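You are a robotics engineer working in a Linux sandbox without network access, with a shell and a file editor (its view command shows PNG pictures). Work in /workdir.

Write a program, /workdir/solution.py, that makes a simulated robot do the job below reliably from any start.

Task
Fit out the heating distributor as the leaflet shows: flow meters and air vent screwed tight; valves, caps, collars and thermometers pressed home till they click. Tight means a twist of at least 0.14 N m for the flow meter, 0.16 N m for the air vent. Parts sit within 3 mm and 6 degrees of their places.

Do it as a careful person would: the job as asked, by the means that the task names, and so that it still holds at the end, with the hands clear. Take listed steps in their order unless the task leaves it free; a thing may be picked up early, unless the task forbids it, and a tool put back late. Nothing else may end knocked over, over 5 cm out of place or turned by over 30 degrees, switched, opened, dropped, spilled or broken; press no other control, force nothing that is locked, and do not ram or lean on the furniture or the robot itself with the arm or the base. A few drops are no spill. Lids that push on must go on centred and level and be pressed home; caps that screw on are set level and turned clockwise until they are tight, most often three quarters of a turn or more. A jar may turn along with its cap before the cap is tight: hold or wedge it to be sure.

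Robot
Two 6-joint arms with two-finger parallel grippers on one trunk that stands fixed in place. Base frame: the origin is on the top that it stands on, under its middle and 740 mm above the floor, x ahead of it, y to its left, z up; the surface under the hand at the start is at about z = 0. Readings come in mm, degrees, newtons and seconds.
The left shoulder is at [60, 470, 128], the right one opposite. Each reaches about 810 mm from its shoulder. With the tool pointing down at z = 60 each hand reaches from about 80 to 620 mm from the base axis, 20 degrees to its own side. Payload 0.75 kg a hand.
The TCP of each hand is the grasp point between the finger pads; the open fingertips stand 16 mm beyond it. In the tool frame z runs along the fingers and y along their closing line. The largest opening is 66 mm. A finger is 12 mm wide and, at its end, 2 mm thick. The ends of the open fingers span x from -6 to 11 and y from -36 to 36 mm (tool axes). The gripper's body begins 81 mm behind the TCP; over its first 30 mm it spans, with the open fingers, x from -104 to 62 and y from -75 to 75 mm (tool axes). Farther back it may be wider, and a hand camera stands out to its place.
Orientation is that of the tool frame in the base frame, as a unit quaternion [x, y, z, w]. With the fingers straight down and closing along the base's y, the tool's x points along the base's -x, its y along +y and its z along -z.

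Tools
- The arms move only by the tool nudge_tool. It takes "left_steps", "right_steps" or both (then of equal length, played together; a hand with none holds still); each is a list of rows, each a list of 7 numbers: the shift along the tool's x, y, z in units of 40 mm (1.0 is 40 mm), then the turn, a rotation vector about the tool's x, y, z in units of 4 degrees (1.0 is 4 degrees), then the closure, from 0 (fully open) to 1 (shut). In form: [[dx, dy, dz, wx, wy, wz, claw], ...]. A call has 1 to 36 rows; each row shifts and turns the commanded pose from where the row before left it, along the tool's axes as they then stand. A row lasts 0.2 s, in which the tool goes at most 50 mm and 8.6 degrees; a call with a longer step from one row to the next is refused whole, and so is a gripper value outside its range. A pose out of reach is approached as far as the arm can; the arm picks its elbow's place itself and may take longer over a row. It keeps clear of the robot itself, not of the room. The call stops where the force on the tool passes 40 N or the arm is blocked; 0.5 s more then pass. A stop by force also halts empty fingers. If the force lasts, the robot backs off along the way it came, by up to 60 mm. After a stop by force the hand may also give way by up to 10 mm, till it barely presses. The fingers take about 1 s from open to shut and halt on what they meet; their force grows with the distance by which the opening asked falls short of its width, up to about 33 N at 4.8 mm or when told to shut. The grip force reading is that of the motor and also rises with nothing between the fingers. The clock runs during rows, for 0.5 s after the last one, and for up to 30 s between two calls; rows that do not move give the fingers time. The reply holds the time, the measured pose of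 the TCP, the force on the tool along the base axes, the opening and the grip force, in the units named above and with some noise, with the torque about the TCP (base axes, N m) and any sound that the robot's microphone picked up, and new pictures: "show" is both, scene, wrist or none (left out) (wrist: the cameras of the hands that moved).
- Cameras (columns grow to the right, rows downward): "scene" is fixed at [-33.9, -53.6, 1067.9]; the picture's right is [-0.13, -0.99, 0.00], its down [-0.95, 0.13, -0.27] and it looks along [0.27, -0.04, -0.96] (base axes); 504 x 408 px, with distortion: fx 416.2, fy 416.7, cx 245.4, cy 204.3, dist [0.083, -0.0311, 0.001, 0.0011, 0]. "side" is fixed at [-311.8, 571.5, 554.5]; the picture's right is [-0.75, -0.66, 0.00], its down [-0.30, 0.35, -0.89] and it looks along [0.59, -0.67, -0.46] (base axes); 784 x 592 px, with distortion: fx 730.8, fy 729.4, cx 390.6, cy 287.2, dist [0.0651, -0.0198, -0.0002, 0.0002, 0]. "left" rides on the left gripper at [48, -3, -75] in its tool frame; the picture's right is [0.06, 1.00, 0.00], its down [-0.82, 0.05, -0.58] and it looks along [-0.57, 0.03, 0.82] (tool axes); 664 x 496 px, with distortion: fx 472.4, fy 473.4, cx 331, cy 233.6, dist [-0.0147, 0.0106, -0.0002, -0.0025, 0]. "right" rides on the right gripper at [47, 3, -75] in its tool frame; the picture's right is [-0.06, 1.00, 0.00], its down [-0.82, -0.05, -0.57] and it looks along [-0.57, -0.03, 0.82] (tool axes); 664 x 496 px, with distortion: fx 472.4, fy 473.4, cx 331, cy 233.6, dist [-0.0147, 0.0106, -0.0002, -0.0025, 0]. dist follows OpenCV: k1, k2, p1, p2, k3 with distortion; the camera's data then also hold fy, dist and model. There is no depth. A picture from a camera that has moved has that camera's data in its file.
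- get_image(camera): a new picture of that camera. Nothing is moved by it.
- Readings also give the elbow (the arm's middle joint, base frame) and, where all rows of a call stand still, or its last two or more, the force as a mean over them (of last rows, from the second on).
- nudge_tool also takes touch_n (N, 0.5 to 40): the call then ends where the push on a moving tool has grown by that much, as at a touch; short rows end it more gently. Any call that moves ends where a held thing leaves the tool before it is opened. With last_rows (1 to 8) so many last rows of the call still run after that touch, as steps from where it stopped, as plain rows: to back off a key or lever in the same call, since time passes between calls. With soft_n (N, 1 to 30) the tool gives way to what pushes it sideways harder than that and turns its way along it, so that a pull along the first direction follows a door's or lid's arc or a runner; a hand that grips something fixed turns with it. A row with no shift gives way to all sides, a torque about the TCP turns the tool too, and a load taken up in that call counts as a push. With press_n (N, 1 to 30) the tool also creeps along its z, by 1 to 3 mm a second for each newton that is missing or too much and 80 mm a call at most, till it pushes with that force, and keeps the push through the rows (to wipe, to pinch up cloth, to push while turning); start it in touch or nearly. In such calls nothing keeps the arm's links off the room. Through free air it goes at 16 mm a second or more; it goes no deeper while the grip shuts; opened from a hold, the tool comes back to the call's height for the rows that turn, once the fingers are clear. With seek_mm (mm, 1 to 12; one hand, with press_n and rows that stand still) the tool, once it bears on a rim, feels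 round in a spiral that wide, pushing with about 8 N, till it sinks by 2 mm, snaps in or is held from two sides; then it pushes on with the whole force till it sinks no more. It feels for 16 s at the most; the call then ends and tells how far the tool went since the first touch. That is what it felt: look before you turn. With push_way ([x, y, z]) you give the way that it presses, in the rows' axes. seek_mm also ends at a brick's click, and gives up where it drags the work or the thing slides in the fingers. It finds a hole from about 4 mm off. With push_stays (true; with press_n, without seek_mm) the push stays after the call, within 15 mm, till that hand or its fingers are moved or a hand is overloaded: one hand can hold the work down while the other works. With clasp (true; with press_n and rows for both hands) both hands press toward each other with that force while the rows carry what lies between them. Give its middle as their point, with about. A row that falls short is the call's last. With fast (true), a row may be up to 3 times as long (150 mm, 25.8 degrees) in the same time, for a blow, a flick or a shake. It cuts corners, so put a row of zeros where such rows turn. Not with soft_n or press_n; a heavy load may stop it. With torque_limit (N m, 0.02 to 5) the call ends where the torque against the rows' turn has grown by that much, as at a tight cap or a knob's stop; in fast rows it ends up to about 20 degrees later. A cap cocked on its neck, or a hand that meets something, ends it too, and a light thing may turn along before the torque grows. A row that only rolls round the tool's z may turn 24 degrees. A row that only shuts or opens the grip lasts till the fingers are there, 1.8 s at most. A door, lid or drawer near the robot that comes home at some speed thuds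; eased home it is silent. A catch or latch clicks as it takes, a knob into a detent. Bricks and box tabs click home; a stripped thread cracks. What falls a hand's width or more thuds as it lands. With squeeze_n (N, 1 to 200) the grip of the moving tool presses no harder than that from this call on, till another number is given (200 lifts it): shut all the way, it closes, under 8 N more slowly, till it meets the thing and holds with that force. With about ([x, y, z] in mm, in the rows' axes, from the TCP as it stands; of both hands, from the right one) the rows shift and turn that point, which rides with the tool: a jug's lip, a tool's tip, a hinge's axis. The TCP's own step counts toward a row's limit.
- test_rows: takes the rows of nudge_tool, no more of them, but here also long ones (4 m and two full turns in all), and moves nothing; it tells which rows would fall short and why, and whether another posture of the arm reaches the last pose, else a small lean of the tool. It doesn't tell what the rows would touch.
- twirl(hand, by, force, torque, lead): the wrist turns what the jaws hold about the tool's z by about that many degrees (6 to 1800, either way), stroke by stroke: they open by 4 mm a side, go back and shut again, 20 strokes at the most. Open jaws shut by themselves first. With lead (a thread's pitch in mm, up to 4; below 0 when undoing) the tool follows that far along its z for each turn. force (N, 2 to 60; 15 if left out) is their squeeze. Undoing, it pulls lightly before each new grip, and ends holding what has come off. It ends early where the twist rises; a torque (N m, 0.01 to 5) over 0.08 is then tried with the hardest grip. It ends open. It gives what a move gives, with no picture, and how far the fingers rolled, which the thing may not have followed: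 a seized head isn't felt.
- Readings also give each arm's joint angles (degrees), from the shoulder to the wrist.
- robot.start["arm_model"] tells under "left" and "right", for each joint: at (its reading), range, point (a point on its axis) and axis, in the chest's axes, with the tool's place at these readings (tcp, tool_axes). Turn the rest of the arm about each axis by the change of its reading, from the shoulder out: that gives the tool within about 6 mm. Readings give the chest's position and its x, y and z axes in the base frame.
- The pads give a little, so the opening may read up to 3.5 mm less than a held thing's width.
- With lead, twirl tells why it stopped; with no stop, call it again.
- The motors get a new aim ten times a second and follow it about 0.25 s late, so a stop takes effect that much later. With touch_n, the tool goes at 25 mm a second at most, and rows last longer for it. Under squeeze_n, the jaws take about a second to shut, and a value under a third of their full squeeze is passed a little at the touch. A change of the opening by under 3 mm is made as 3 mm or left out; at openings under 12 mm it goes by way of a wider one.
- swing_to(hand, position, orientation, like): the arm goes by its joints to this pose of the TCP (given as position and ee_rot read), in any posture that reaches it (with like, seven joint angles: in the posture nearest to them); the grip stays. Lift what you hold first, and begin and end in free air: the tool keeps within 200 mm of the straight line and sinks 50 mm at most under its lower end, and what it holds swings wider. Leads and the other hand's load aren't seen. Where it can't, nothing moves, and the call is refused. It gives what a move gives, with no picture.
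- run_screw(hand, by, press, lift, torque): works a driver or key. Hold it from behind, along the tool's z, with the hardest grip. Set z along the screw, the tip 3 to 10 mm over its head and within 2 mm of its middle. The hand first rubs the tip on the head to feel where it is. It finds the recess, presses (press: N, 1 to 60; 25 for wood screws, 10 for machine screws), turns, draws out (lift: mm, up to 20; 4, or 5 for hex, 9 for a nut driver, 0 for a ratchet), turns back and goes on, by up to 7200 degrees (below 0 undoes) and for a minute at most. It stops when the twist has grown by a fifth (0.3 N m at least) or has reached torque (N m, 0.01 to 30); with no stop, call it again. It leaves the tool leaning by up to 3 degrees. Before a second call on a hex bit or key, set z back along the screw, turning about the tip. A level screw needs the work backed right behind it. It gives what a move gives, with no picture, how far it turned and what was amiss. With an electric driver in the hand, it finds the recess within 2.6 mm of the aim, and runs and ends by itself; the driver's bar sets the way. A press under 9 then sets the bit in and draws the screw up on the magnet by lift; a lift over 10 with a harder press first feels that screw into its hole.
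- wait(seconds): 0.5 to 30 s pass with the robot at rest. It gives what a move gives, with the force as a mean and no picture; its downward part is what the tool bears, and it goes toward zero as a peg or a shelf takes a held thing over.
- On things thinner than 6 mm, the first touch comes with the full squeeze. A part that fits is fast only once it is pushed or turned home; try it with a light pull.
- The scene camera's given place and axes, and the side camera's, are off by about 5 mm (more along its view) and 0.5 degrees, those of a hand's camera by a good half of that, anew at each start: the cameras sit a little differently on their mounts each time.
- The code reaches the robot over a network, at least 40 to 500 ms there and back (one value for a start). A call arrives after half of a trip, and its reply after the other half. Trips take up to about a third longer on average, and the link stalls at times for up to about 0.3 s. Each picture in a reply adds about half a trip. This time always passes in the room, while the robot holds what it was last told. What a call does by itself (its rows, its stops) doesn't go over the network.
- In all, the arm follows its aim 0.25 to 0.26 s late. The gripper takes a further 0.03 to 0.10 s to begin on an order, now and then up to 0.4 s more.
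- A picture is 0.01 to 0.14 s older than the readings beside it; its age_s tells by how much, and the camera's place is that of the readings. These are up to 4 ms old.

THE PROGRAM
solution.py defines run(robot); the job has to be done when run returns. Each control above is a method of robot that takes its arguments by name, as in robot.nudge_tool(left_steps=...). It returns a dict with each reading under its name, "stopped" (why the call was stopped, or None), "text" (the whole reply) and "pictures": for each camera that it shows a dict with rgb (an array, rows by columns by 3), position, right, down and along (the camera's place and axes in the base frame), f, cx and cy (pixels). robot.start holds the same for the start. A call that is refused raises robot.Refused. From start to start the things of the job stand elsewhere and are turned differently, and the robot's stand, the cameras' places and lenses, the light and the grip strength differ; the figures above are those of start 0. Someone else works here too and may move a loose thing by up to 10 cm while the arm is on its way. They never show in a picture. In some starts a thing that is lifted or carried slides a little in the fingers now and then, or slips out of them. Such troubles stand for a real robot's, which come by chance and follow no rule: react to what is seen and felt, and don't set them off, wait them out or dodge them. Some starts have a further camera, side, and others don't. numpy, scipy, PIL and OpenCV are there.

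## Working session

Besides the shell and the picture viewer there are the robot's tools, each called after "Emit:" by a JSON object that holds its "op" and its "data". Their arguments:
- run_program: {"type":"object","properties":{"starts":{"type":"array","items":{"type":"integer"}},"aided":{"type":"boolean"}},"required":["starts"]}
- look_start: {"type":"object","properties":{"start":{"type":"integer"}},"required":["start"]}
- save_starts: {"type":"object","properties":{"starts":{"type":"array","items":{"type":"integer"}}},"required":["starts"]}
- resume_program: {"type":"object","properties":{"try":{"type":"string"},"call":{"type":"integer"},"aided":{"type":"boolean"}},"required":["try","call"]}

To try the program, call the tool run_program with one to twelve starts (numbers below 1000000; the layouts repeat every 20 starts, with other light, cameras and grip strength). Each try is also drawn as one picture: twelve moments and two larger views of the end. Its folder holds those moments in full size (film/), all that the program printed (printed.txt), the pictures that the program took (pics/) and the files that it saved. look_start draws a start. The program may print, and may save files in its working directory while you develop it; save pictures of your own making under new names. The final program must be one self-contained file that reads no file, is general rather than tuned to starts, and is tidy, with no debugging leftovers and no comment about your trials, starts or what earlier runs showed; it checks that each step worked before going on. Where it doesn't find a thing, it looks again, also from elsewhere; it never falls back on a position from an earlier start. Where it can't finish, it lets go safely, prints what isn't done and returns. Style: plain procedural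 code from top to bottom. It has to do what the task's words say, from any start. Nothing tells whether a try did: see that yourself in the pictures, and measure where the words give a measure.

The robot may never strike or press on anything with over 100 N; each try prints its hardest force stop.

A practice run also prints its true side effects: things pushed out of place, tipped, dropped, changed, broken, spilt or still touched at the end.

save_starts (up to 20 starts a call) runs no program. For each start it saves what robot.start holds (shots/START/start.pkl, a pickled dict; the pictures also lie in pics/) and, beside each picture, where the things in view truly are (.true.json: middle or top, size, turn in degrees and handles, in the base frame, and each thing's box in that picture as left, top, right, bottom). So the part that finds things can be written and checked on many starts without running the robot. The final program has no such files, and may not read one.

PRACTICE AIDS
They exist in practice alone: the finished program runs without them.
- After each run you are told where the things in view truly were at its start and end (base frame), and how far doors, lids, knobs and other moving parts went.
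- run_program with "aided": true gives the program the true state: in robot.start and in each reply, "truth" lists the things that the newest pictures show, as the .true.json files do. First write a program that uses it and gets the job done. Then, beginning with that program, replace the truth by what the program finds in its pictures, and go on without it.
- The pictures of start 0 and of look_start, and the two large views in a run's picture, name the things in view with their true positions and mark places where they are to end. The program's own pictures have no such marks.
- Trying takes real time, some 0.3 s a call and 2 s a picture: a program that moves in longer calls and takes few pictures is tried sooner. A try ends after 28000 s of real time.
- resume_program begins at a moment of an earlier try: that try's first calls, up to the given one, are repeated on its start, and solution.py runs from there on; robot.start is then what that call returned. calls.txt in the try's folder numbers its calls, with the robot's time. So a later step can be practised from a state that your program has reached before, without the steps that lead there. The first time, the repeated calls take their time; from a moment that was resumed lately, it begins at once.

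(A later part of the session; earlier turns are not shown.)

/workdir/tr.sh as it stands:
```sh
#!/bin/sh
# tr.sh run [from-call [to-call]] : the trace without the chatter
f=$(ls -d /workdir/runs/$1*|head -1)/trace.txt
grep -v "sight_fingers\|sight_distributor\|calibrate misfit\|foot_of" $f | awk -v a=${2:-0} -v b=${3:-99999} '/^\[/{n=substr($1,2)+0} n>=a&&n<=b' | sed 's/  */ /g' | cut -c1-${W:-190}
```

Emit:
{"op": "run_program", "data": {"starts": [78,79,80,83,84,86,89,91,113,121,133,139], "aided": true}}

```text
start 78: the program ran to its end; ended at 1855 s after 574 calls; force stops 0; side effects: none; picture: runs/035_start78/film.png
truly, at the start (base frame, mm): heating distributor middle [309.0, 7.0, 47.0], turned -87.0 degrees; valve insert middle [336.0, 396.0, 21.0], turned -91.0 degrees; valve cap middle [266.0, 397.0, 18.0], turned -91.0 degrees; flow meter middle [371.0, -343.0, 16.0], turned 18.0 degrees; locking collar middle [254.0, -209.0, 10.0], turned -54.0 degrees; valve insert middle [376.0, 249.0, 16.0], turned 29.0 degrees; valve cap middle [245.0, 316.0, 18.0], turned 27.0 degrees; flow meter middle [318.0, -353.0, 16.0], turned -61.0 degrees; locking collar middle [261.0, -294.0, 10.0], turned -52.0 degrees; valve insert middle [283.0, 279.0, 16.0], turned -78.0 degrees; valve cap middle [263.0, 241.0, 18.0], turned -91.0 degrees; flow meter middle [330.0, -393.0, 37.0], turned -90.0 degrees; locking collar middle [260.0, -393.0, 10.0], turned -90.0 degrees; air vent middle [400.0, -393.0, 37.0], turned -90.0 degrees; red thermometer middle [400.0, -237.0, 23.0], turned -90.0 degrees; blue thermometer middle [405.0, 317.0, 23.0], turned -91.0 degrees
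truly, at the end (base frame, mm): heating distributor middle [311.0, 6.0, 47.0], turned -87.0 degrees; valve insert middle [271.0, -2.0, 89.0], turned -165.0 degrees; valve cap middle [274.0, -58.0, 99.0], turned 152.0 degrees; flow meter middle [354.0, -54.0, 105.0], turned -61.0 degrees; locking collar middle [354.0, -54.0, 96.0], turned -95.0 degrees; valve cap middle [268.0, 54.0, 99.0], turned -15.0 degrees; flow meter middle [348.0, 58.0, 105.0], turned -72.0 degrees; locking collar middle [351.0, 2.0, 96.0], turned 10.0 degrees; valve insert middle [274.0, -58.0, 89.0], turned 9.0 degrees; valve cap middle [271.0, -2.0, 99.0], turned -143.0 degrees; flow meter middle [351.0, 2.0, 105.0], turned -19.0 degrees; locking collar middle [348.0, 58.0, 96.0], turned -98.0 degrees; air vent middle [356.0, -110.0, 105.0], turned 53.0 degrees; red thermometer middle [346.0, 114.0, 92.0], turned 12.0 degrees; blue thermometer middle [266.0, 110.0, 91.0], turned -85.0 degrees; plant bay light switch middle [460.0, -555.0, 344.0], turned to 18.0 degrees (shut 0.0, open 18.0)
truly, parts that move: plant bay light switch turns from 0 (shut) to 18 (open) degrees: 18 at the start, 18 to 18 on the way, 18 at the end
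[574] The distributor is fitted out.
calls 574 sim 1855 wall 3900 cpu 465

start 79: the program ran to its end; ended at 2002 s after 575 calls; force stops 1, the hardest at 40 N; side effects: none; picture: runs/035_start79/film.png
truly, at the start (base frame, mm): heating distributor middle [290.0, 42.0, 47.0], turned -92.0 degrees; valve insert middle [331.0, 450.0, 21.0], turned -91.0 degrees; valve cap middle [261.0, 451.0, 18.0], turned -91.0 degrees; flow meter middle [341.0, -216.0, 16.0], turned -128.0 degrees; locking collar middle [270.0, -193.0, 10.0], turned 100.0 degrees; valve insert middle [316.0, 346.0, 16.0], turned 122.0 degrees; valve cap middle [247.0, 339.0, 18.0], turned 51.0 degrees; flow meter middle [330.0, -265.0, 37.0], turned -90.0 degrees; locking collar middle [244.0, -272.0, 10.0], turned 98.0 degrees; valve insert middle [360.0, 309.0, 16.0], turned -41.0 degrees; valve cap middle [264.0, 261.0, 18.0], turned -61.0 degrees; flow meter middle [330.0, -343.0, 37.0], turned -90.0 degrees; locking collar middle [260.0, -343.0, 10.0], turned -90.0 degrees; air vent middle [400.0, -343.0, 37.0], turned -90.0 degrees; red thermometer middle [400.0, -187.0, 23.0], turned -90.0 degrees; blue thermometer middle [399.0, 371.0, 23.0], turned -91.0 degrees
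truly, at the end (base frame, mm): heating distributor middle [292.0, 39.0, 47.0], turned -93.0 degrees; valve insert middle [248.0, -21.0, 89.0], turned 166.0 degrees; valve cap middle [248.0, -21.0, 99.0], turned -91.0 degrees; flow meter middle [328.0, -25.0, 105.0], turned -139.0 degrees; locking collar middle [328.0, -25.0, 96.0], turned 146.0 degrees; valve insert middle [252.0, 35.0, 89.0], turned 142.0 degrees; valve cap middle [255.0, 91.0, 99.0], turned 46.0 degrees; flow meter middle [331.0, 31.0, 105.0], turned -22.0 degrees; locking collar middle [331.0, 31.0, 96.0], turned 76.0 degrees; valve insert middle [255.0, 91.0, 89.0], turned 11.0 degrees; valve cap middle [252.0, 35.0, 99.0], turned -59.0 degrees; flow meter middle [335.0, 87.0, 105.0], turned 3.0 degrees; locking collar middle [335.0, 87.0, 96.0], turned 18.0 degrees; air vent middle [325.0, -81.0, 105.0], turned -13.0 degrees; red thermometer middle [338.0, 143.0, 92.0], turned 81.0 degrees; blue thermometer middle [258.0, 147.0, 92.0], turned -94.0 degrees
[276] Setback: the collar is not where it was
[478] Setback: the cap did not go into its seat
[575] The distributor is fitted out.
calls 575 sim 2002 wall 4225 cpu 567

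start 80: the program ran to its end; ended at 1885 s after 598 calls; force stops 0; side effects: none; picture: runs/035_start80/film.png
truly, at the start (base frame, mm): heating distributor middle [290.0, -45.0, 47.0], turned -90.0 degrees; valve insert middle [338.0, 341.0, 21.0], turned -90.0 degrees; valve cap middle [268.0, 341.0, 18.0], turned -90.0 degrees; flow meter middle [329.0, -246.0, 19.0], turned -121.0 degrees; locking collar middle [247.0, -262.0, 10.0], turned 167.0 degrees; valve insert middle [324.0, 228.0, 16.0], turned 68.0 degrees; valve cap middle [296.0, 277.0, 18.0], turned 148.0 degrees; flow meter middle [311.0, -340.0, 16.0], turned -42.0 degrees; locking collar middle [260.0, -365.0, 10.0], turned -90.0 degrees; valve insert middle [240.0, 289.0, 16.0], turned 19.0 degrees; valve cap middle [240.0, 176.0, 18.0], turned 161.0 degrees; flow meter middle [330.0, -443.0, 37.0], turned -90.0 degrees; locking collar middle [260.0, -443.0, 10.0], turned -90.0 degrees; air vent middle [400.0, -443.0, 37.0], turned -90.0 degrees; red thermometer middle [400.0, -287.0, 23.0], turned -90.0 degrees; blue thermometer middle [407.0, 263.0, 23.0], turned -90.0 degrees
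truly, at the end (base frame, mm): heating distributor middle [290.0, -46.0, 47.0], turned -90.0 degrees; valve insert middle [250.0, -108.0, 89.0], turned -167.0 degrees; valve cap middle [250.0, -108.0, 99.0], turned 169.0 degrees; flow meter middle [330.0, -52.0, 105.0], turned 102.0 degrees; locking collar middle [330.0, -108.0, 96.0], turned 129.0 degrees; valve insert middle [250.0, 4.0, 89.0], turned 60.0 degrees; valve cap middle [250.0, -52.0, 99.0], turned 77.0 degrees; flow meter middle [330.0, -108.0, 105.0], turned -53.0 degrees; locking collar middle [330.0, -52.0, 96.0], turned -106.0 degrees; valve insert middle [250.0, -52.0, 89.0], turned 114.0 degrees; valve cap middle [250.0, 4.0, 99.0], turned 118.0 degrees; flow meter middle [330.0, 4.0, 105.0], turned -80.0 degrees; locking collar middle [330.0, 4.0, 96.0], turned 78.0 degrees; air vent middle [329.0, -164.0, 105.0], turned 89.0 degrees; red thermometer middle [330.0, 60.0, 91.0], turned -77.0 degrees; blue thermometer middle [250.0, 60.0, 91.0], turned -89.0 degrees
[85] Setback: the flow meter is not where it was
[598] The distributor is fitted out.
calls 598 sim 1885 wall 3902 cpu 418

start 83: the program ran to its end; ended at 1915 s after 564 calls; force stops 0; side effects: none; picture: runs/035_start83/film.png
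truly, at the start (base frame, mm): heating distributor middle [301.0, -5.0, 47.0], turned -88.0 degrees; valve insert middle [335.0, 394.0, 21.0], turned -93.0 degrees; valve cap middle [265.0, 398.0, 18.0], turned -93.0 degrees; flow meter middle [234.0, -238.0, 16.0], turned 29.0 degrees; locking collar middle [281.0, -219.0, 10.0], turned -166.0 degrees; valve insert middle [368.0, 263.0, 15.0], turned 35.0 degrees; valve cap middle [261.0, 320.0, 18.0], turned -93.0 degrees; flow meter middle [352.0, -342.0, 16.0], turned 49.0 degrees; locking collar middle [255.0, -344.0, 10.0], turned 84.0 degrees; valve insert middle [319.0, 350.0, 15.0], turned 41.0 degrees; valve cap middle [252.0, 264.0, 18.0], turned 5.0 degrees; flow meter middle [330.0, -393.0, 37.0], turned -90.0 degrees; locking collar middle [260.0, -393.0, 10.0], turned -90.0 degrees; air vent middle [400.0, -393.0, 37.0], turned -90.0 degrees; red thermometer middle [400.0, -237.0, 23.0], turned -90.0 degrees; blue thermometer middle [401.0, 313.0, 23.0], turned -93.0 degrees
truly, at the end (base frame, mm): heating distributor middle [305.0, -5.0, 47.0], turned -88.0 degrees; valve insert middle [265.0, -12.0, 89.0], turned -170.0 degrees; valve cap middle [267.0, -68.0, 99.0], turned -70.0 degrees; flow meter middle [347.0, -65.0, 105.0], turned 157.0 degrees; locking collar middle [345.0, -9.0, 96.0], turned 165.0 degrees; valve insert middle [263.0, 44.0, 89.0], turned 51.0 degrees; valve cap middle [265.0, -12.0, 99.0], turned -161.0 degrees; flow meter middle [345.0, -9.0, 105.0], turned -172.0 degrees; locking collar middle [347.0, -65.0, 96.0], turned 61.0 degrees; valve insert middle [267.0, -68.0, 89.0], turned 154.0 degrees; valve cap middle [263.0, 44.0, 99.0], turned -44.0 degrees; flow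 meter middle [343.0, 47.0, 105.0], turned -75.0 degrees; locking collar middle [343.0, 47.0, 96.0], turned -116.0 degrees; air vent middle [349.0, -121.0, 105.0], turned -1.0 degrees; red thermometer middle [341.0, 103.0, 91.0], turned -83.0 degrees; blue thermometer middle [261.0, 100.0, 92.0], turned -88.0 degrees
[564] The distributor is fitted out.
calls 564 sim 1915 wall 3947 cpu 431

start 84: the program ran to its end; ended at 1674 s after 537 calls; force stops 1, the hardest at 40 N; side effects: none; picture: runs/035_start84/film.png
truly, at the start (base frame, mm): heating distributor middle [298.0, 0.0, 47.0], turned -84.0 degrees; valve insert middle [327.0, 393.0, 21.0], turned -87.0 degrees; valve cap middle [257.0, 389.0, 18.0], turned -87.0 degrees; flow meter middle [330.0, -237.0, 37.0], turned -90.0 degrees; locking collar middle [276.0, -264.0, 10.0], turned -167.0 degrees; valve insert middle [355.0, 372.0, 16.0], turned -74.0 degrees; valve cap middle [289.0, 328.0, 18.0], turned -118.0 degrees; flow meter middle [367.0, -308.0, 16.0], turned -54.0 degrees; locking collar middle [245.0, -329.0, 10.0], turned -132.0 degrees; valve insert middle [309.0, 258.0, 15.0], turned 141.0 degrees; valve cap middle [266.0, 234.0, 18.0], turned -87.0 degrees; flow meter middle [330.0, -393.0, 37.0], turned -90.0 degrees; locking collar middle [260.0, -393.0, 10.0], turned -90.0 degrees; air vent middle [400.0, -393.0, 37.0], turned -90.0 degrees; red thermometer middle [400.0, -237.0, 23.0], turned -90.0 degrees; blue thermometer middle [402.0, 319.0, 23.0], turned -87.0 degrees
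truly, at the end (base frame, mm): heating distributor middle [298.0, -5.0, 47.0], turned -87.0 degrees; valve cap middle [261.0, -70.0, 99.0], turned 145.0 degrees; flow meter middle [338.0, -9.0, 105.0], turned -91.0 degrees; locking collar middle [341.0, -65.0, 96.0], turned 165.0 degrees; valve cap middle [258.0, -14.0, 99.0], turned -113.0 degrees; flow meter middle [341.0, -65.0, 105.0], turned -67.0 degrees; locking collar middle [338.0, -9.0, 96.0], turned -59.0 degrees; valve insert middle [261.0, -70.0, 89.0], turned 100.0 degrees; valve cap middle [255.0, 42.0, 99.0], turned -75.0 degrees; flow meter middle [335.0, 47.0, 105.0], turned -58.0 degrees; locking collar middle [335.0, 47.0, 96.0], turned 45.0 degrees; air vent middle [344.0, -121.0, 105.0], turned -18.0 degrees; red thermometer middle [332.0, 103.0, 92.0], turned -83.0 degrees; blue thermometer middle [252.0, 98.0, 91.0], turned -80.0 degrees; plant bay light switch middle [460.0, -555.0, 344.0], turned to 18.0 degrees (shut 0.0, open 18.0); valve tray middle [331.0, 316.0, 13.0], turned -87.0 degrees
truly, parts that move: plant bay light switch turns from 0 (shut) to 18 (open) degrees: 18 at the start, 18 to 18 on the way, 18 at the end
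[537] The distributor is fitted out.
calls 537 sim 1674 wall 3641 cpu 390

start 86: the program ran to its end; ended at 1801 s after 540 calls; force stops 0; side effects: none; picture: runs/035_start86/film.png
truly, at the start (base frame, mm): heating distributor middle [293.0, -49.0, 47.0], turned -89.0 degrees; valve insert middle [330.0, 335.0, 21.0], turned -89.0 degrees; valve cap middle [260.0, 333.0, 18.0], turned -89.0 degrees; flow meter middle [335.0, -324.0, 16.0], turned -58.0 degrees; locking collar middle [250.0, -265.0, 10.0], turned -13.0 degrees; valve insert middle [349.0, 280.0, 16.0], turned -23.0 degrees; valve cap middle [232.0, 255.0, 18.0], turned -92.0 degrees; flow meter middle [327.0, -367.0, 37.0], turned -90.0 degrees; locking collar middle [243.0, -336.0, 10.0], turned -115.0 degrees; valve insert middle [333.0, 148.0, 16.0], turned -171.0 degrees; valve cap middle [253.0, 200.0, 18.0], turned 142.0 degrees; flow meter middle [328.0, -445.0, 37.0], turned -90.0 degrees; locking collar middle [258.0, -445.0, 10.0], turned -90.0 degrees; air vent middle [398.0, -445.0, 37.0], turned -90.0 degrees; red thermometer middle [397.0, -289.0, 23.0], turned -90.0 degrees; blue thermometer middle [402.0, 258.0, 23.0], turned -89.0 degrees
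truly, at the end (base frame, mm): heating distributor middle [295.0, -46.0, 47.0], turned -86.0 degrees; valve cap middle [259.0, -111.0, 99.0], turned -180.0 degrees; flow meter middle [335.0, -50.0, 105.0], turned -48.0 degrees; locking collar middle [339.0, -106.0, 96.0], turned -39.0 degrees; valve insert middle [252.0, 1.0, 89.0], turned 31.0 degrees; valve cap middle [255.0, -55.0, 99.0], turned -74.0 degrees; flow meter middle [339.0, -106.0, 105.0], turned -59.0 degrees; locking collar middle [335.0, -50.0, 96.0], turned -45.0 degrees; valve insert middle [255.0, -55.0, 89.0], turned 65.0 degrees; valve cap middle [252.0, 1.0, 99.0], turned 157.0 degrees; flow meter middle [331.0, 6.0, 105.0], turned -60.0 degrees; locking collar middle [331.0, 6.0, 96.0], turned 50.0 degrees; air vent middle [343.0, -162.0, 105.0], turned 73.0 degrees; red thermometer middle [328.0, 62.0, 92.0], turned -83.0 degrees; blue thermometer middle [248.0, 57.0, 91.0], turned -80.0 degrees; plant bay light switch middle [460.0, -605.0, 344.0], turned to 18.0 degrees (shut 0.0, open 18.0)
truly, parts that move: plant bay light switch turns from 0 (shut) to 18 (open) degrees: 18 at the start, 18 to 18 on the way, 18 at the end
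[540] The distributor is fitted out.
calls 540 sim 1801 wall 3722 cpu 374

start 89: the program ran to its end; ended at 1998 s after 574 calls; force stops 1, the hardest at 40 N; side effects: none; picture: runs/035_start89/film.png
truly, at the start (base frame, mm): heating distributor middle [320.0, 0.0, 47.0], turned -90.0 degrees; valve insert middle [327.0, 395.0, 21.0], turned -92.0 degrees; valve cap middle [257.0, 397.0, 18.0], turned -92.0 degrees; flow meter middle [314.0, -197.0, 19.0], turned -120.0 degrees; locking collar middle [297.0, -258.0, 10.0], turned 47.0 degrees; valve insert middle [239.0, 306.0, 16.0], turned 1.0 degrees; valve cap middle [280.0, 350.0, 18.0], turned 174.0 degrees; flow meter middle [271.0, -343.0, 16.0], turned 52.0 degrees; locking collar middle [230.0, -291.0, 10.0], turned -149.0 degrees; valve insert middle [354.0, 236.0, 16.0], turned -57.0 degrees; valve cap middle [278.0, 256.0, 18.0], turned 43.0 degrees; flow meter middle [330.0, -393.0, 37.0], turned -90.0 degrees; locking collar middle [260.0, -393.0, 10.0], turned -90.0 degrees; air vent middle [400.0, -393.0, 37.0], turned -90.0 degrees; red thermometer middle [400.0, -237.0, 23.0], turned -90.0 degrees; blue thermometer middle [395.0, 315.0, 23.0], turned -92.0 degrees
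truly, at the end (base frame, mm): heating distributor middle [319.0, -1.0, 47.0], turned -90.0 degrees; valve insert middle [279.0, -63.0, 89.0], turned -172.0 degrees; valve cap middle [279.0, -63.0, 99.0], turned 140.0 degrees; flow meter middle [359.0, -63.0, 105.0], turned -60.0 degrees; locking collar middle [359.0, -63.0, 96.0], turned 128.0 degrees; valve insert middle [279.0, 49.0, 89.0], turned 77.0 degrees; valve cap middle [279.0, -7.0, 99.0], turned 173.0 degrees; flow meter middle [359.0, -7.0, 105.0], turned -104.0 degrees; locking collar middle [359.0, -7.0, 96.0], turned -91.0 degrees; valve insert middle [279.0, -7.0, 89.0], turned 85.0 degrees; valve cap middle [279.0, 49.0, 99.0], turned 37.0 degrees; flow meter middle [359.0, 49.0, 105.0], turned 22.0 degrees; locking collar middle [359.0, 49.0, 96.0], turned 49.0 degrees; air vent middle [359.0, -119.0, 105.0], turned -20.0 degrees; red thermometer middle [360.0, 105.0, 91.0], turned -75.0 degrees; blue thermometer middle [280.0, 105.0, 91.0], turned -90.0 degrees
[574] The distributor is fitted out.
calls 574 sim 1998 wall 4171 cpu 433

start 91: the program ran to its end; ended at 2057 s after 601 calls; force stops 0; side effects: none; picture: runs/035_start91/film.png
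truly, at the start (base frame, mm): heating distributor middle [320.0, 0.0, 47.0], turned -90.0 degrees; valve insert middle [331.0, 398.0, 21.0], turned -85.0 degrees; valve cap middle [261.0, 392.0, 18.0], turned -85.0 degrees; flow meter middle [330.0, -237.0, 37.0], turned -90.0 degrees; locking collar middle [243.0, -220.0, 10.0], turned -134.0 degrees; valve insert middle [338.0, 321.0, 21.0], turned -85.0 degrees; valve cap middle [291.0, 303.0, 18.0], turned 40.0 degrees; flow meter middle [281.0, -310.0, 16.0], turned 123.0 degrees; locking collar middle [233.0, -311.0, 10.0], turned 118.0 degrees; valve insert middle [345.0, 243.0, 21.0], turned -85.0 degrees; valve cap middle [274.0, 206.0, 18.0], turned -10.0 degrees; flow meter middle [330.0, -393.0, 37.0], turned -90.0 degrees; locking collar middle [260.0, -393.0, 10.0], turned -90.0 degrees; air vent middle [400.0, -393.0, 37.0], turned -90.0 degrees; red thermometer middle [400.0, -237.0, 23.0], turned -90.0 degrees; blue thermometer middle [407.0, 327.0, 23.0], turned -85.0 degrees
truly, at the end (base frame, mm): heating distributor middle [321.0, -2.0, 47.0], turned -90.0 degrees; valve insert middle [281.0, -8.0, 89.0], turned -107.0 degrees; valve cap middle [281.0, -64.0, 99.0], turned -69.0 degrees; flow meter middle [361.0, -8.0, 105.0], turned -95.0 degrees; locking collar middle [361.0, -8.0, 96.0], turned 152.0 degrees; valve insert middle [281.0, 48.0, 89.0], turned -115.0 degrees; valve cap middle [281.0, -8.0, 99.0], turned 45.0 degrees; flow meter middle [361.0, -64.0, 105.0], turned -164.0 degrees; locking collar middle [361.0, -64.0, 96.0], turned 89.0 degrees; valve insert middle [281.0, -64.0, 89.0], turned 174.0 degrees; valve cap middle [281.0, 48.0, 99.0], turned 4.0 degrees; flow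 meter middle [361.0, 48.0, 105.0], turned 20.0 degrees; locking collar middle [361.0, 48.0, 96.0], turned -101.0 degrees; air vent middle [360.0, -120.0, 105.0], turned -12.0 degrees; red thermometer middle [361.0, 104.0, 92.0], turned 11.0 degrees; blue thermometer middle [281.0, 105.0, 91.0], turned -91.0 degrees
[263] Setback: the collar is not where it was
[366] Setback: the arm was stopped: stopped in row 13 (left hand): the held thing left the tool; the commanded pose is now the measured one
[601] The distributor is fitted out.
calls 601 sim 2057 wall 4296 cpu 515

start 113: the program ran to its end; ended at 1767 s after 575 calls; force stops 0; side effects: none; picture: runs/035_start113/film.png
truly, at the start (base frame, mm): heating distributor middle [315.0, 55.0, 47.0], turned -89.0 degrees; valve insert middle [330.0, 443.0, 21.0], turned -90.0 degrees; valve cap middle [260.0, 443.0, 18.0], turned -90.0 degrees; flow meter middle [370.0, -248.0, 16.0], turned 115.0 degrees; locking collar middle [248.0, -183.0, 10.0], turned 100.0 degrees; valve insert middle [253.0, 311.0, 16.0], turned 135.0 degrees; valve cap middle [370.0, 282.0, 18.0], turned -117.0 degrees; flow meter middle [304.0, -233.0, 16.0], turned -141.0 degrees; locking collar middle [232.0, -250.0, 10.0], turned 134.0 degrees; valve insert middle [315.0, 393.0, 16.0], turned 165.0 degrees; valve cap middle [253.0, 252.0, 18.0], turned -175.0 degrees; flow meter middle [330.0, -343.0, 37.0], turned -90.0 degrees; locking collar middle [260.0, -343.0, 10.0], turned -90.0 degrees; air vent middle [400.0, -343.0, 37.0], turned -90.0 degrees; red thermometer middle [400.0, -187.0, 23.0], turned -90.0 degrees; blue thermometer middle [400.0, 365.0, 23.0], turned -90.0 degrees
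truly, at the end (base frame, mm): heating distributor middle [314.0, 56.0, 47.0], turned -88.0 degrees; valve insert middle [273.0, 105.0, 89.0], turned -165.0 degrees; valve cap middle [276.0, -7.0, 99.0], turned 91.0 degrees; flow meter middle [356.0, -5.0, 105.0], turned -67.0 degrees; locking collar middle [356.0, -5.0, 96.0], turned 154.0 degrees; valve insert middle [276.0, -7.0, 89.0], turned 117.0 degrees; valve cap middle [273.0, 105.0, 99.0], turned -129.0 degrees; flow meter middle [354.0, 51.0, 105.0], turned -174.0 degrees; locking collar middle [354.0, 51.0, 96.0], turned -144.0 degrees; valve insert middle [274.0, 49.0, 89.0], turned 161.0 degrees; valve cap middle [274.0, 49.0, 99.0], turned -171.0 degrees; flow meter middle [353.0, 107.0, 105.0], turned 11.0 degrees; locking collar middle [353.0, 107.0, 96.0], turned 22.0 degrees; air vent middle [357.0, -61.0, 105.0], turned -8.0 degrees; red thermometer middle [351.0, 163.0, 91.0], turned 102.0 degrees; blue thermometer middle [271.0, 161.0, 91.0], turned -86.0 degrees
[575] The distributor is fitted out.
calls 575 sim 1767 wall 3762 cpu 402

start 121: the program ran to its end; ended at 1999 s after 569 calls; force stops 0; side effects: none; picture: runs/035_start121/film.png
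truly, at the start (base frame, mm): heating distributor middle [309.0, 40.0, 47.0], turned -89.0 degrees; valve insert middle [331.0, 434.0, 21.0], turned -89.0 degrees; valve cap middle [261.0, 433.0, 18.0], turned -89.0 degrees; flow meter middle [313.0, -173.0, 16.0], turned -64.0 degrees; locking collar middle [255.0, -155.0, 10.0], turned -76.0 degrees; valve insert middle [359.0, 309.0, 16.0], turned 6.0 degrees; valve cap middle [281.0, 329.0, 18.0], turned -69.0 degrees; flow meter middle [364.0, -269.0, 16.0], turned -115.0 degrees; locking collar middle [245.0, -250.0, 10.0], turned -41.0 degrees; valve insert middle [339.0, 247.0, 16.0], turned 158.0 degrees; valve cap middle [274.0, 270.0, 18.0], turned 96.0 degrees; flow meter middle [330.0, -343.0, 37.0], turned -90.0 degrees; locking collar middle [260.0, -343.0, 10.0], turned -90.0 degrees; air vent middle [400.0, -343.0, 37.0], turned -90.0 degrees; red thermometer middle [400.0, -187.0, 23.0], turned -90.0 degrees; blue thermometer middle [403.0, 358.0, 23.0], turned -89.0 degrees
truly, at the end (base frame, mm): heating distributor middle [310.0, 44.0, 47.0], turned -87.0 degrees; valve insert middle [270.0, 36.0, 89.0], turned -124.0 degrees; valve cap middle [274.0, -20.0, 99.0], turned -55.0 degrees; flow meter middle [350.0, 40.0, 105.0], turned -11.0 degrees; locking collar middle [354.0, -16.0, 96.0], turned -116.0 degrees; valve insert middle [267.0, 92.0, 89.0], turned -115.0 degrees; valve cap middle [270.0, 36.0, 99.0], turned -137.0 degrees; flow meter middle [354.0, -16.0, 105.0], turned -66.0 degrees; locking collar middle [350.0, 40.0, 96.0], turned 44.0 degrees; valve insert middle [274.0, -20.0, 89.0], turned 115.0 degrees; valve cap middle [267.0, 92.0, 99.0], turned 105.0 degrees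; flow meter middle [347.0, 96.0, 105.0], turned -5.0 degrees; locking collar middle [347.0, 96.0, 96.0], turned -96.0 degrees; air vent middle [357.0, -71.0, 105.0], turned 15.0 degrees; red thermometer middle [344.0, 152.0, 91.0], turned -161.0 degrees; blue thermometer middle [264.0, 148.0, 91.0], turned -87.0 degrees
[569] The distributor is fitted out.
calls 569 sim 1999 wall 4111 cpu 442

start 133: the program ran to its end; ended at 1979 s after 587 calls; force stops 0; side effects: none; picture: runs/035_start133/film.png
truly, at the start (base frame, mm): heating distributor middle [315.0, 55.0, 47.0], turned -89.0 degrees; valve insert middle [330.0, 443.0, 21.0], turned -90.0 degrees; valve cap middle [260.0, 443.0, 18.0], turned -90.0 degrees; flow meter middle [370.0, -248.0, 16.0], turned 115.0 degrees; locking collar middle [248.0, -183.0, 10.0], turned 100.0 degrees; valve insert middle [253.0, 311.0, 16.0], turned 135.0 degrees; valve cap middle [370.0, 282.0, 18.0], turned -117.0 degrees; flow meter middle [304.0, -233.0, 16.0], turned -141.0 degrees; locking collar middle [232.0, -250.0, 10.0], turned 134.0 degrees; valve insert middle [315.0, 393.0, 16.0], turned 165.0 degrees; valve cap middle [253.0, 252.0, 18.0], turned -175.0 degrees; flow meter middle [330.0, -343.0, 37.0], turned -90.0 degrees; locking collar middle [260.0, -343.0, 10.0], turned -90.0 degrees; air vent middle [400.0, -343.0, 37.0], turned -90.0 degrees; red thermometer middle [400.0, -187.0, 23.0], turned -90.0 degrees; blue thermometer middle [400.0, 365.0, 23.0], turned -90.0 degrees
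truly, at the end (base frame, mm): heating distributor middle [314.0, 55.0, 47.0], turned -89.0 degrees; valve insert middle [274.0, 48.0, 89.0], turned -170.0 degrees; valve cap middle [276.0, -8.0, 99.0], turned -52.0 degrees; flow meter middle [354.0, 50.0, 105.0], turned -157.0 degrees; locking collar middle [356.0, -6.0, 96.0], turned 155.0 degrees; valve insert middle [273.0, 104.0, 89.0], turned -176.0 degrees; valve cap middle [273.0, 104.0, 99.0], turned -130.0 degrees; flow meter middle [356.0, -6.0, 105.0], turned -84.0 degrees; locking collar middle [354.0, 50.0, 96.0], turned -143.0 degrees; valve insert middle [276.0, -8.0, 89.0], turned 125.0 degrees; valve cap middle [274.0, 48.0, 99.0], turned -159.0 degrees; flow meter middle [353.0, 106.0, 105.0], turned -1.0 degrees; locking collar middle [353.0, 106.0, 96.0], turned 23.0 degrees; air vent middle [357.0, -62.0, 105.0], turned -6.0 degrees; red thermometer middle [351.0, 162.0, 91.0], turned 96.0 degrees; blue thermometer middle [271.0, 160.0, 91.0], turned -89.0 degrees
[587] The distributor is fitted out.
calls 587 sim 1979 wall 4100 cpu 380

start 139: the program ran to its end; ended at 2495 s after 637 calls; force stops 0; side effects: none; picture: runs/035_start139/film.png
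truly, at the start (base frame, mm): heating distributor middle [290.0, 42.0, 47.0], turned -92.0 degrees; valve insert middle [331.0, 450.0, 21.0], turned -91.0 degrees; valve cap middle [261.0, 451.0, 18.0], turned -91.0 degrees; flow meter middle [341.0, -216.0, 16.0], turned -128.0 degrees; locking collar middle [270.0, -193.0, 10.0], turned 100.0 degrees; valve insert middle [316.0, 346.0, 16.0], turned 122.0 degrees; valve cap middle [247.0, 339.0, 18.0], turned 51.0 degrees; flow meter middle [330.0, -265.0, 37.0], turned -90.0 degrees; locking collar middle [244.0, -272.0, 10.0], turned 98.0 degrees; valve insert middle [360.0, 309.0, 16.0], turned -41.0 degrees; valve cap middle [264.0, 261.0, 18.0], turned -61.0 degrees; flow meter middle [330.0, -343.0, 37.0], turned -90.0 degrees; locking collar middle [260.0, -343.0, 10.0], turned -90.0 degrees; air vent middle [400.0, -343.0, 37.0], turned -90.0 degrees; red thermometer middle [400.0, -187.0, 23.0], turned -90.0 degrees; blue thermometer middle [399.0, 371.0, 23.0], turned -91.0 degrees
truly, at the end (base frame, mm): heating distributor middle [290.0, 44.0, 47.0], turned -90.0 degrees; valve insert middle [250.0, -18.0, 89.0], turned 167.0 degrees; valve cap middle [250.0, -18.0, 99.0], turned -77.0 degrees; flow meter middle [330.0, -18.0, 105.0], turned -78.0 degrees; locking collar middle [330.0, -18.0, 96.0], turned 149.0 degrees; valve insert middle [250.0, 38.0, 89.0], turned 145.0 degrees; valve cap middle [251.0, 94.0, 99.0], turned 44.0 degrees; flow meter middle [330.0, 38.0, 105.0], turned -19.0 degrees; locking collar middle [330.0, 38.0, 96.0], turned 173.0 degrees; valve insert middle [251.0, 94.0, 89.0], turned 15.0 degrees; valve cap middle [250.0, 38.0, 99.0], turned -58.0 degrees; flow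 meter middle [331.0, 94.0, 105.0], turned 2.0 degrees; locking collar middle [331.0, 94.0, 96.0], turned 20.0 degrees; air vent middle [330.0, -74.0, 105.0], turned -67.0 degrees; red thermometer middle [331.0, 150.0, 91.0], turned 96.0 degrees; blue thermometer middle [251.0, 151.0, 91.0], turned -80.0 degrees
[37] Setback: the fingers did not get the flow meter
[267] Setback: the arm was stopped: stopped in row 9 (right hand): the held thing left the tool; the commanded pose is now the measured one
[333] Setback: the collar is not where it was
[637] The distributor is fitted out.
calls 637 sim 2494 wall 4901 cpu 681
```

```bash
cd /workdir; ls; cat build.sh; diff -r src bak/src_035 && echo same; wc -l src/*
```

```text
bak
build.sh
e1.py
e2.py
ed.py
h0.py
h1.py
h2.py
k0.py
lib.py
mont.py
old
pics
pushes.sh
resume.txt
runs
shots
solution.py
src
start0
t1.py
t10.py
t11.py
t12.py
t13.py
t14.py
t15.py
t16.py
t17.py
t18.py
t19.py
t2.py
t20.py
t21.py
t22.py
t23.py
t24.py
t25.py
t26.py
t27.py
t3.py
t30.py
t31.py
t32.py
t33.py
t34.py
t35.py
t36.py
t37.py
t38.py
t39.py
t4.py
t40.py
t41.py
t42.py
t43.py
t44.py
t45.py
t46.py
t47.py
t48.py
t49.py
t5.py
t50.py
t51.py
t52.py
t53.py
t54.py
t55.py
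t56.py
t57.py
t6.py
t7.py
t8.py
t9.py
tr.sh
v
x1.py
x10.py
x11.py
x12.py
x2.py
x3.py
x4.py
x5.py
x6.py
x7.py
x8.py
x9.py
xc.py
#!/bin/sh
# build.sh [extra files] : concatenates the sources into solution.py
cd /workdir; cat src/[a-y]_*.py "$@" > solution.py
same
   25 src/a_head.py
   72 src/b_geom.py
  147 src/c_shapes.py
  209 src/d_arm.py
  266 src/e_vision.py
  176 src/f_room.py
  121 src/g_calib.py
  199 src/h_survey.py
  247 src/i_plan.py
  219 src/j_hands.py
  197 src/k_fasten.py
  183 src/m_job.py
 2061 total
```

```bash
cd /workdir; W=200 ./tr.sh 035_start79 455 500
```

```text
[457 1561s] ## mark 457 cap
[458 1564s] refit distributor [289.2 31.9 -3.5] q 0.49 c 0.90 
[458 1564s] refit cap [249.2 34.4 100.4 -65.2 0.8] q 0.49 c 0.99 true valve c [251.0, 36.0, 100.0] 0
[458 1564s] sight_seated True foot 87.0
[460 1569s] come_down left q [-67.0 25.0 80.0 1.0 57.0 1.0]
[461 1571s] push 5 -> tip [246.9 36.4 113.3] tilt 16.6 F [-1.9, 3.4, 7.7]
[462 1572s] * snap 
[462 1572s] push 9 -> tip [246.6 37.4 112.2] tilt 16.4 F [1.2, -2.5, 15.3]
[462 1572s] relax from [250.7 28.5 115.1] F [1.2, -2.5, 15.3]
[464 1576s] ## mark 464 cap
[464 1576s] choose cap [260.8 450.5 17.8 -131.6 0.4] cost 0.6 left {'lean': 20, 'spin': 75, 'station': None, 'lift': 0, 'width': np.float64(32.4), 'gap': np.float64(46.4)} -> (-56, 290)
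[465 1582s] choose cap [260.5 450.1 18.3 -171.6 0.5] cost 0.6 left {'lean': 20, 'spin': 270, 'station': None, 'lift': 0, 'width': np.float64(32.4), 'gap': np.float64(46.4)} -> (-56, 290)
[466 1608s] refit cap [260.6 450.3 18.3 -144.1 0.5] q 0.54 c 0.97 true valve c [261.0, 451.0, 18.0] 0
[470 1615s] take gap 30.9 held [6.6 0.0 16.1 -179.9 159.9]
[472 1625s] refit cap [247.6 -19.7 146.4 74.9 179.2] q 0.49 c 0.91 true valve c [250.0, -19.0, 146.0] 1
[472 1625s] sight_held True [7.1 0.1 15.6 0.7 20.5]
[472 1625s] refit distributor [289.5 31.7 -3.4] q 0.49 c 0.91 
[472 1625s] plan_laying [267.5 326.2 23.6 -124.7 120.0]
[472 1625s] plan_laying [267.5 326.2 23.6 -124.7 120.0]
[472 1625s] plan_laying [267.5 326.2 23.6 -124.7 120.0]
[474 1648s] refit cap [268.3 325.6 66.7 -125.6 120.5] q 0.34 c 0.94 true valve c [270.0, 326.0, 63.0] 60
[474 1648s] refit cap [268.2 325.6 66.7 -125.7 120.5] q 0.34 c 0.95 true valve c [270.0, 326.0, 63.0] 60
[474 1648s] sight_held True [8.6 0.1 13.0 1.0 19.9]
[475 1653s] relax from [270.8 329.6 19.4] F [0.4, 2.9, 15.3]
[478 1657s] advance raised Setback('the cap did not go into its seat')
[478 1657s] !! Setback: the cap did not go into its seat
[478 1657s] relax from [276.5 337.5 50.5] F [-0.1, -1.0, -9.2]
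[486 1704s] survey_tray left [327.9 369.1 0.8]
 blue thermometer n [398.1 368.7 24.6 -179.3 0.8] q0.67 c0.90
 cap [273.0 333.4 20.9 -127.0 90.8] q0.37 c0.98
 nest [324.9 447.7 10.0 -168.8 0.4] q0.41 c0.70
 nest [328.4 291.3 6.8 -44.6 0.7] q0.50 c0.88
 nest [330.3 369.8 6.9 -27.7 0.5] q0.40 c0.68
[486 1704s] ## mark 486 cap
[486 1704s] choose cap [273.0 333.4 20.9 -127.0 90.8] cost 3.0 left {'lean': -40, 'spin': 180, 'station': None, 'lift': 0, 'width': np.float64(32.4), 'gap': np.float64(46.4)} -> (-56, 80)
[487 1713s] choose cap [272.7 334.0 20.8 51.8 91.6] cost 2.3 left {'lean': 45, 'spin': 0, 'station': None, 'lift': 0, 'width': np.float64(32.4), 'gap': np.float64(46.4)} -> (-56, 270)
[488 1724s] refit cap [273.0 334.3 21.0 52.5 90.5] q 0.56 c 0.99 true valve c [274.0, 335.0, 21.0] 90
[492 1731s] take gap 30.9 held [8.9 0.0 13.8 179.8 134.9]
[494 1742s] refit cap [245.3 -20.8 145.4 116.5 0.6] q 0.51 c 0.83 true valve c [248.0, -20.0, 145.0] 1
[494 1742s] sight_held True [8.9 0.0 13.8 -180.0 135.6]
[494 1742s] refit distributor [290.0 30.6 -3.6] q 0.45 c 0.92 
[495 1746s] swaying 2
[497 1752s] swaying 2
[499 1759s] swaying 2
```

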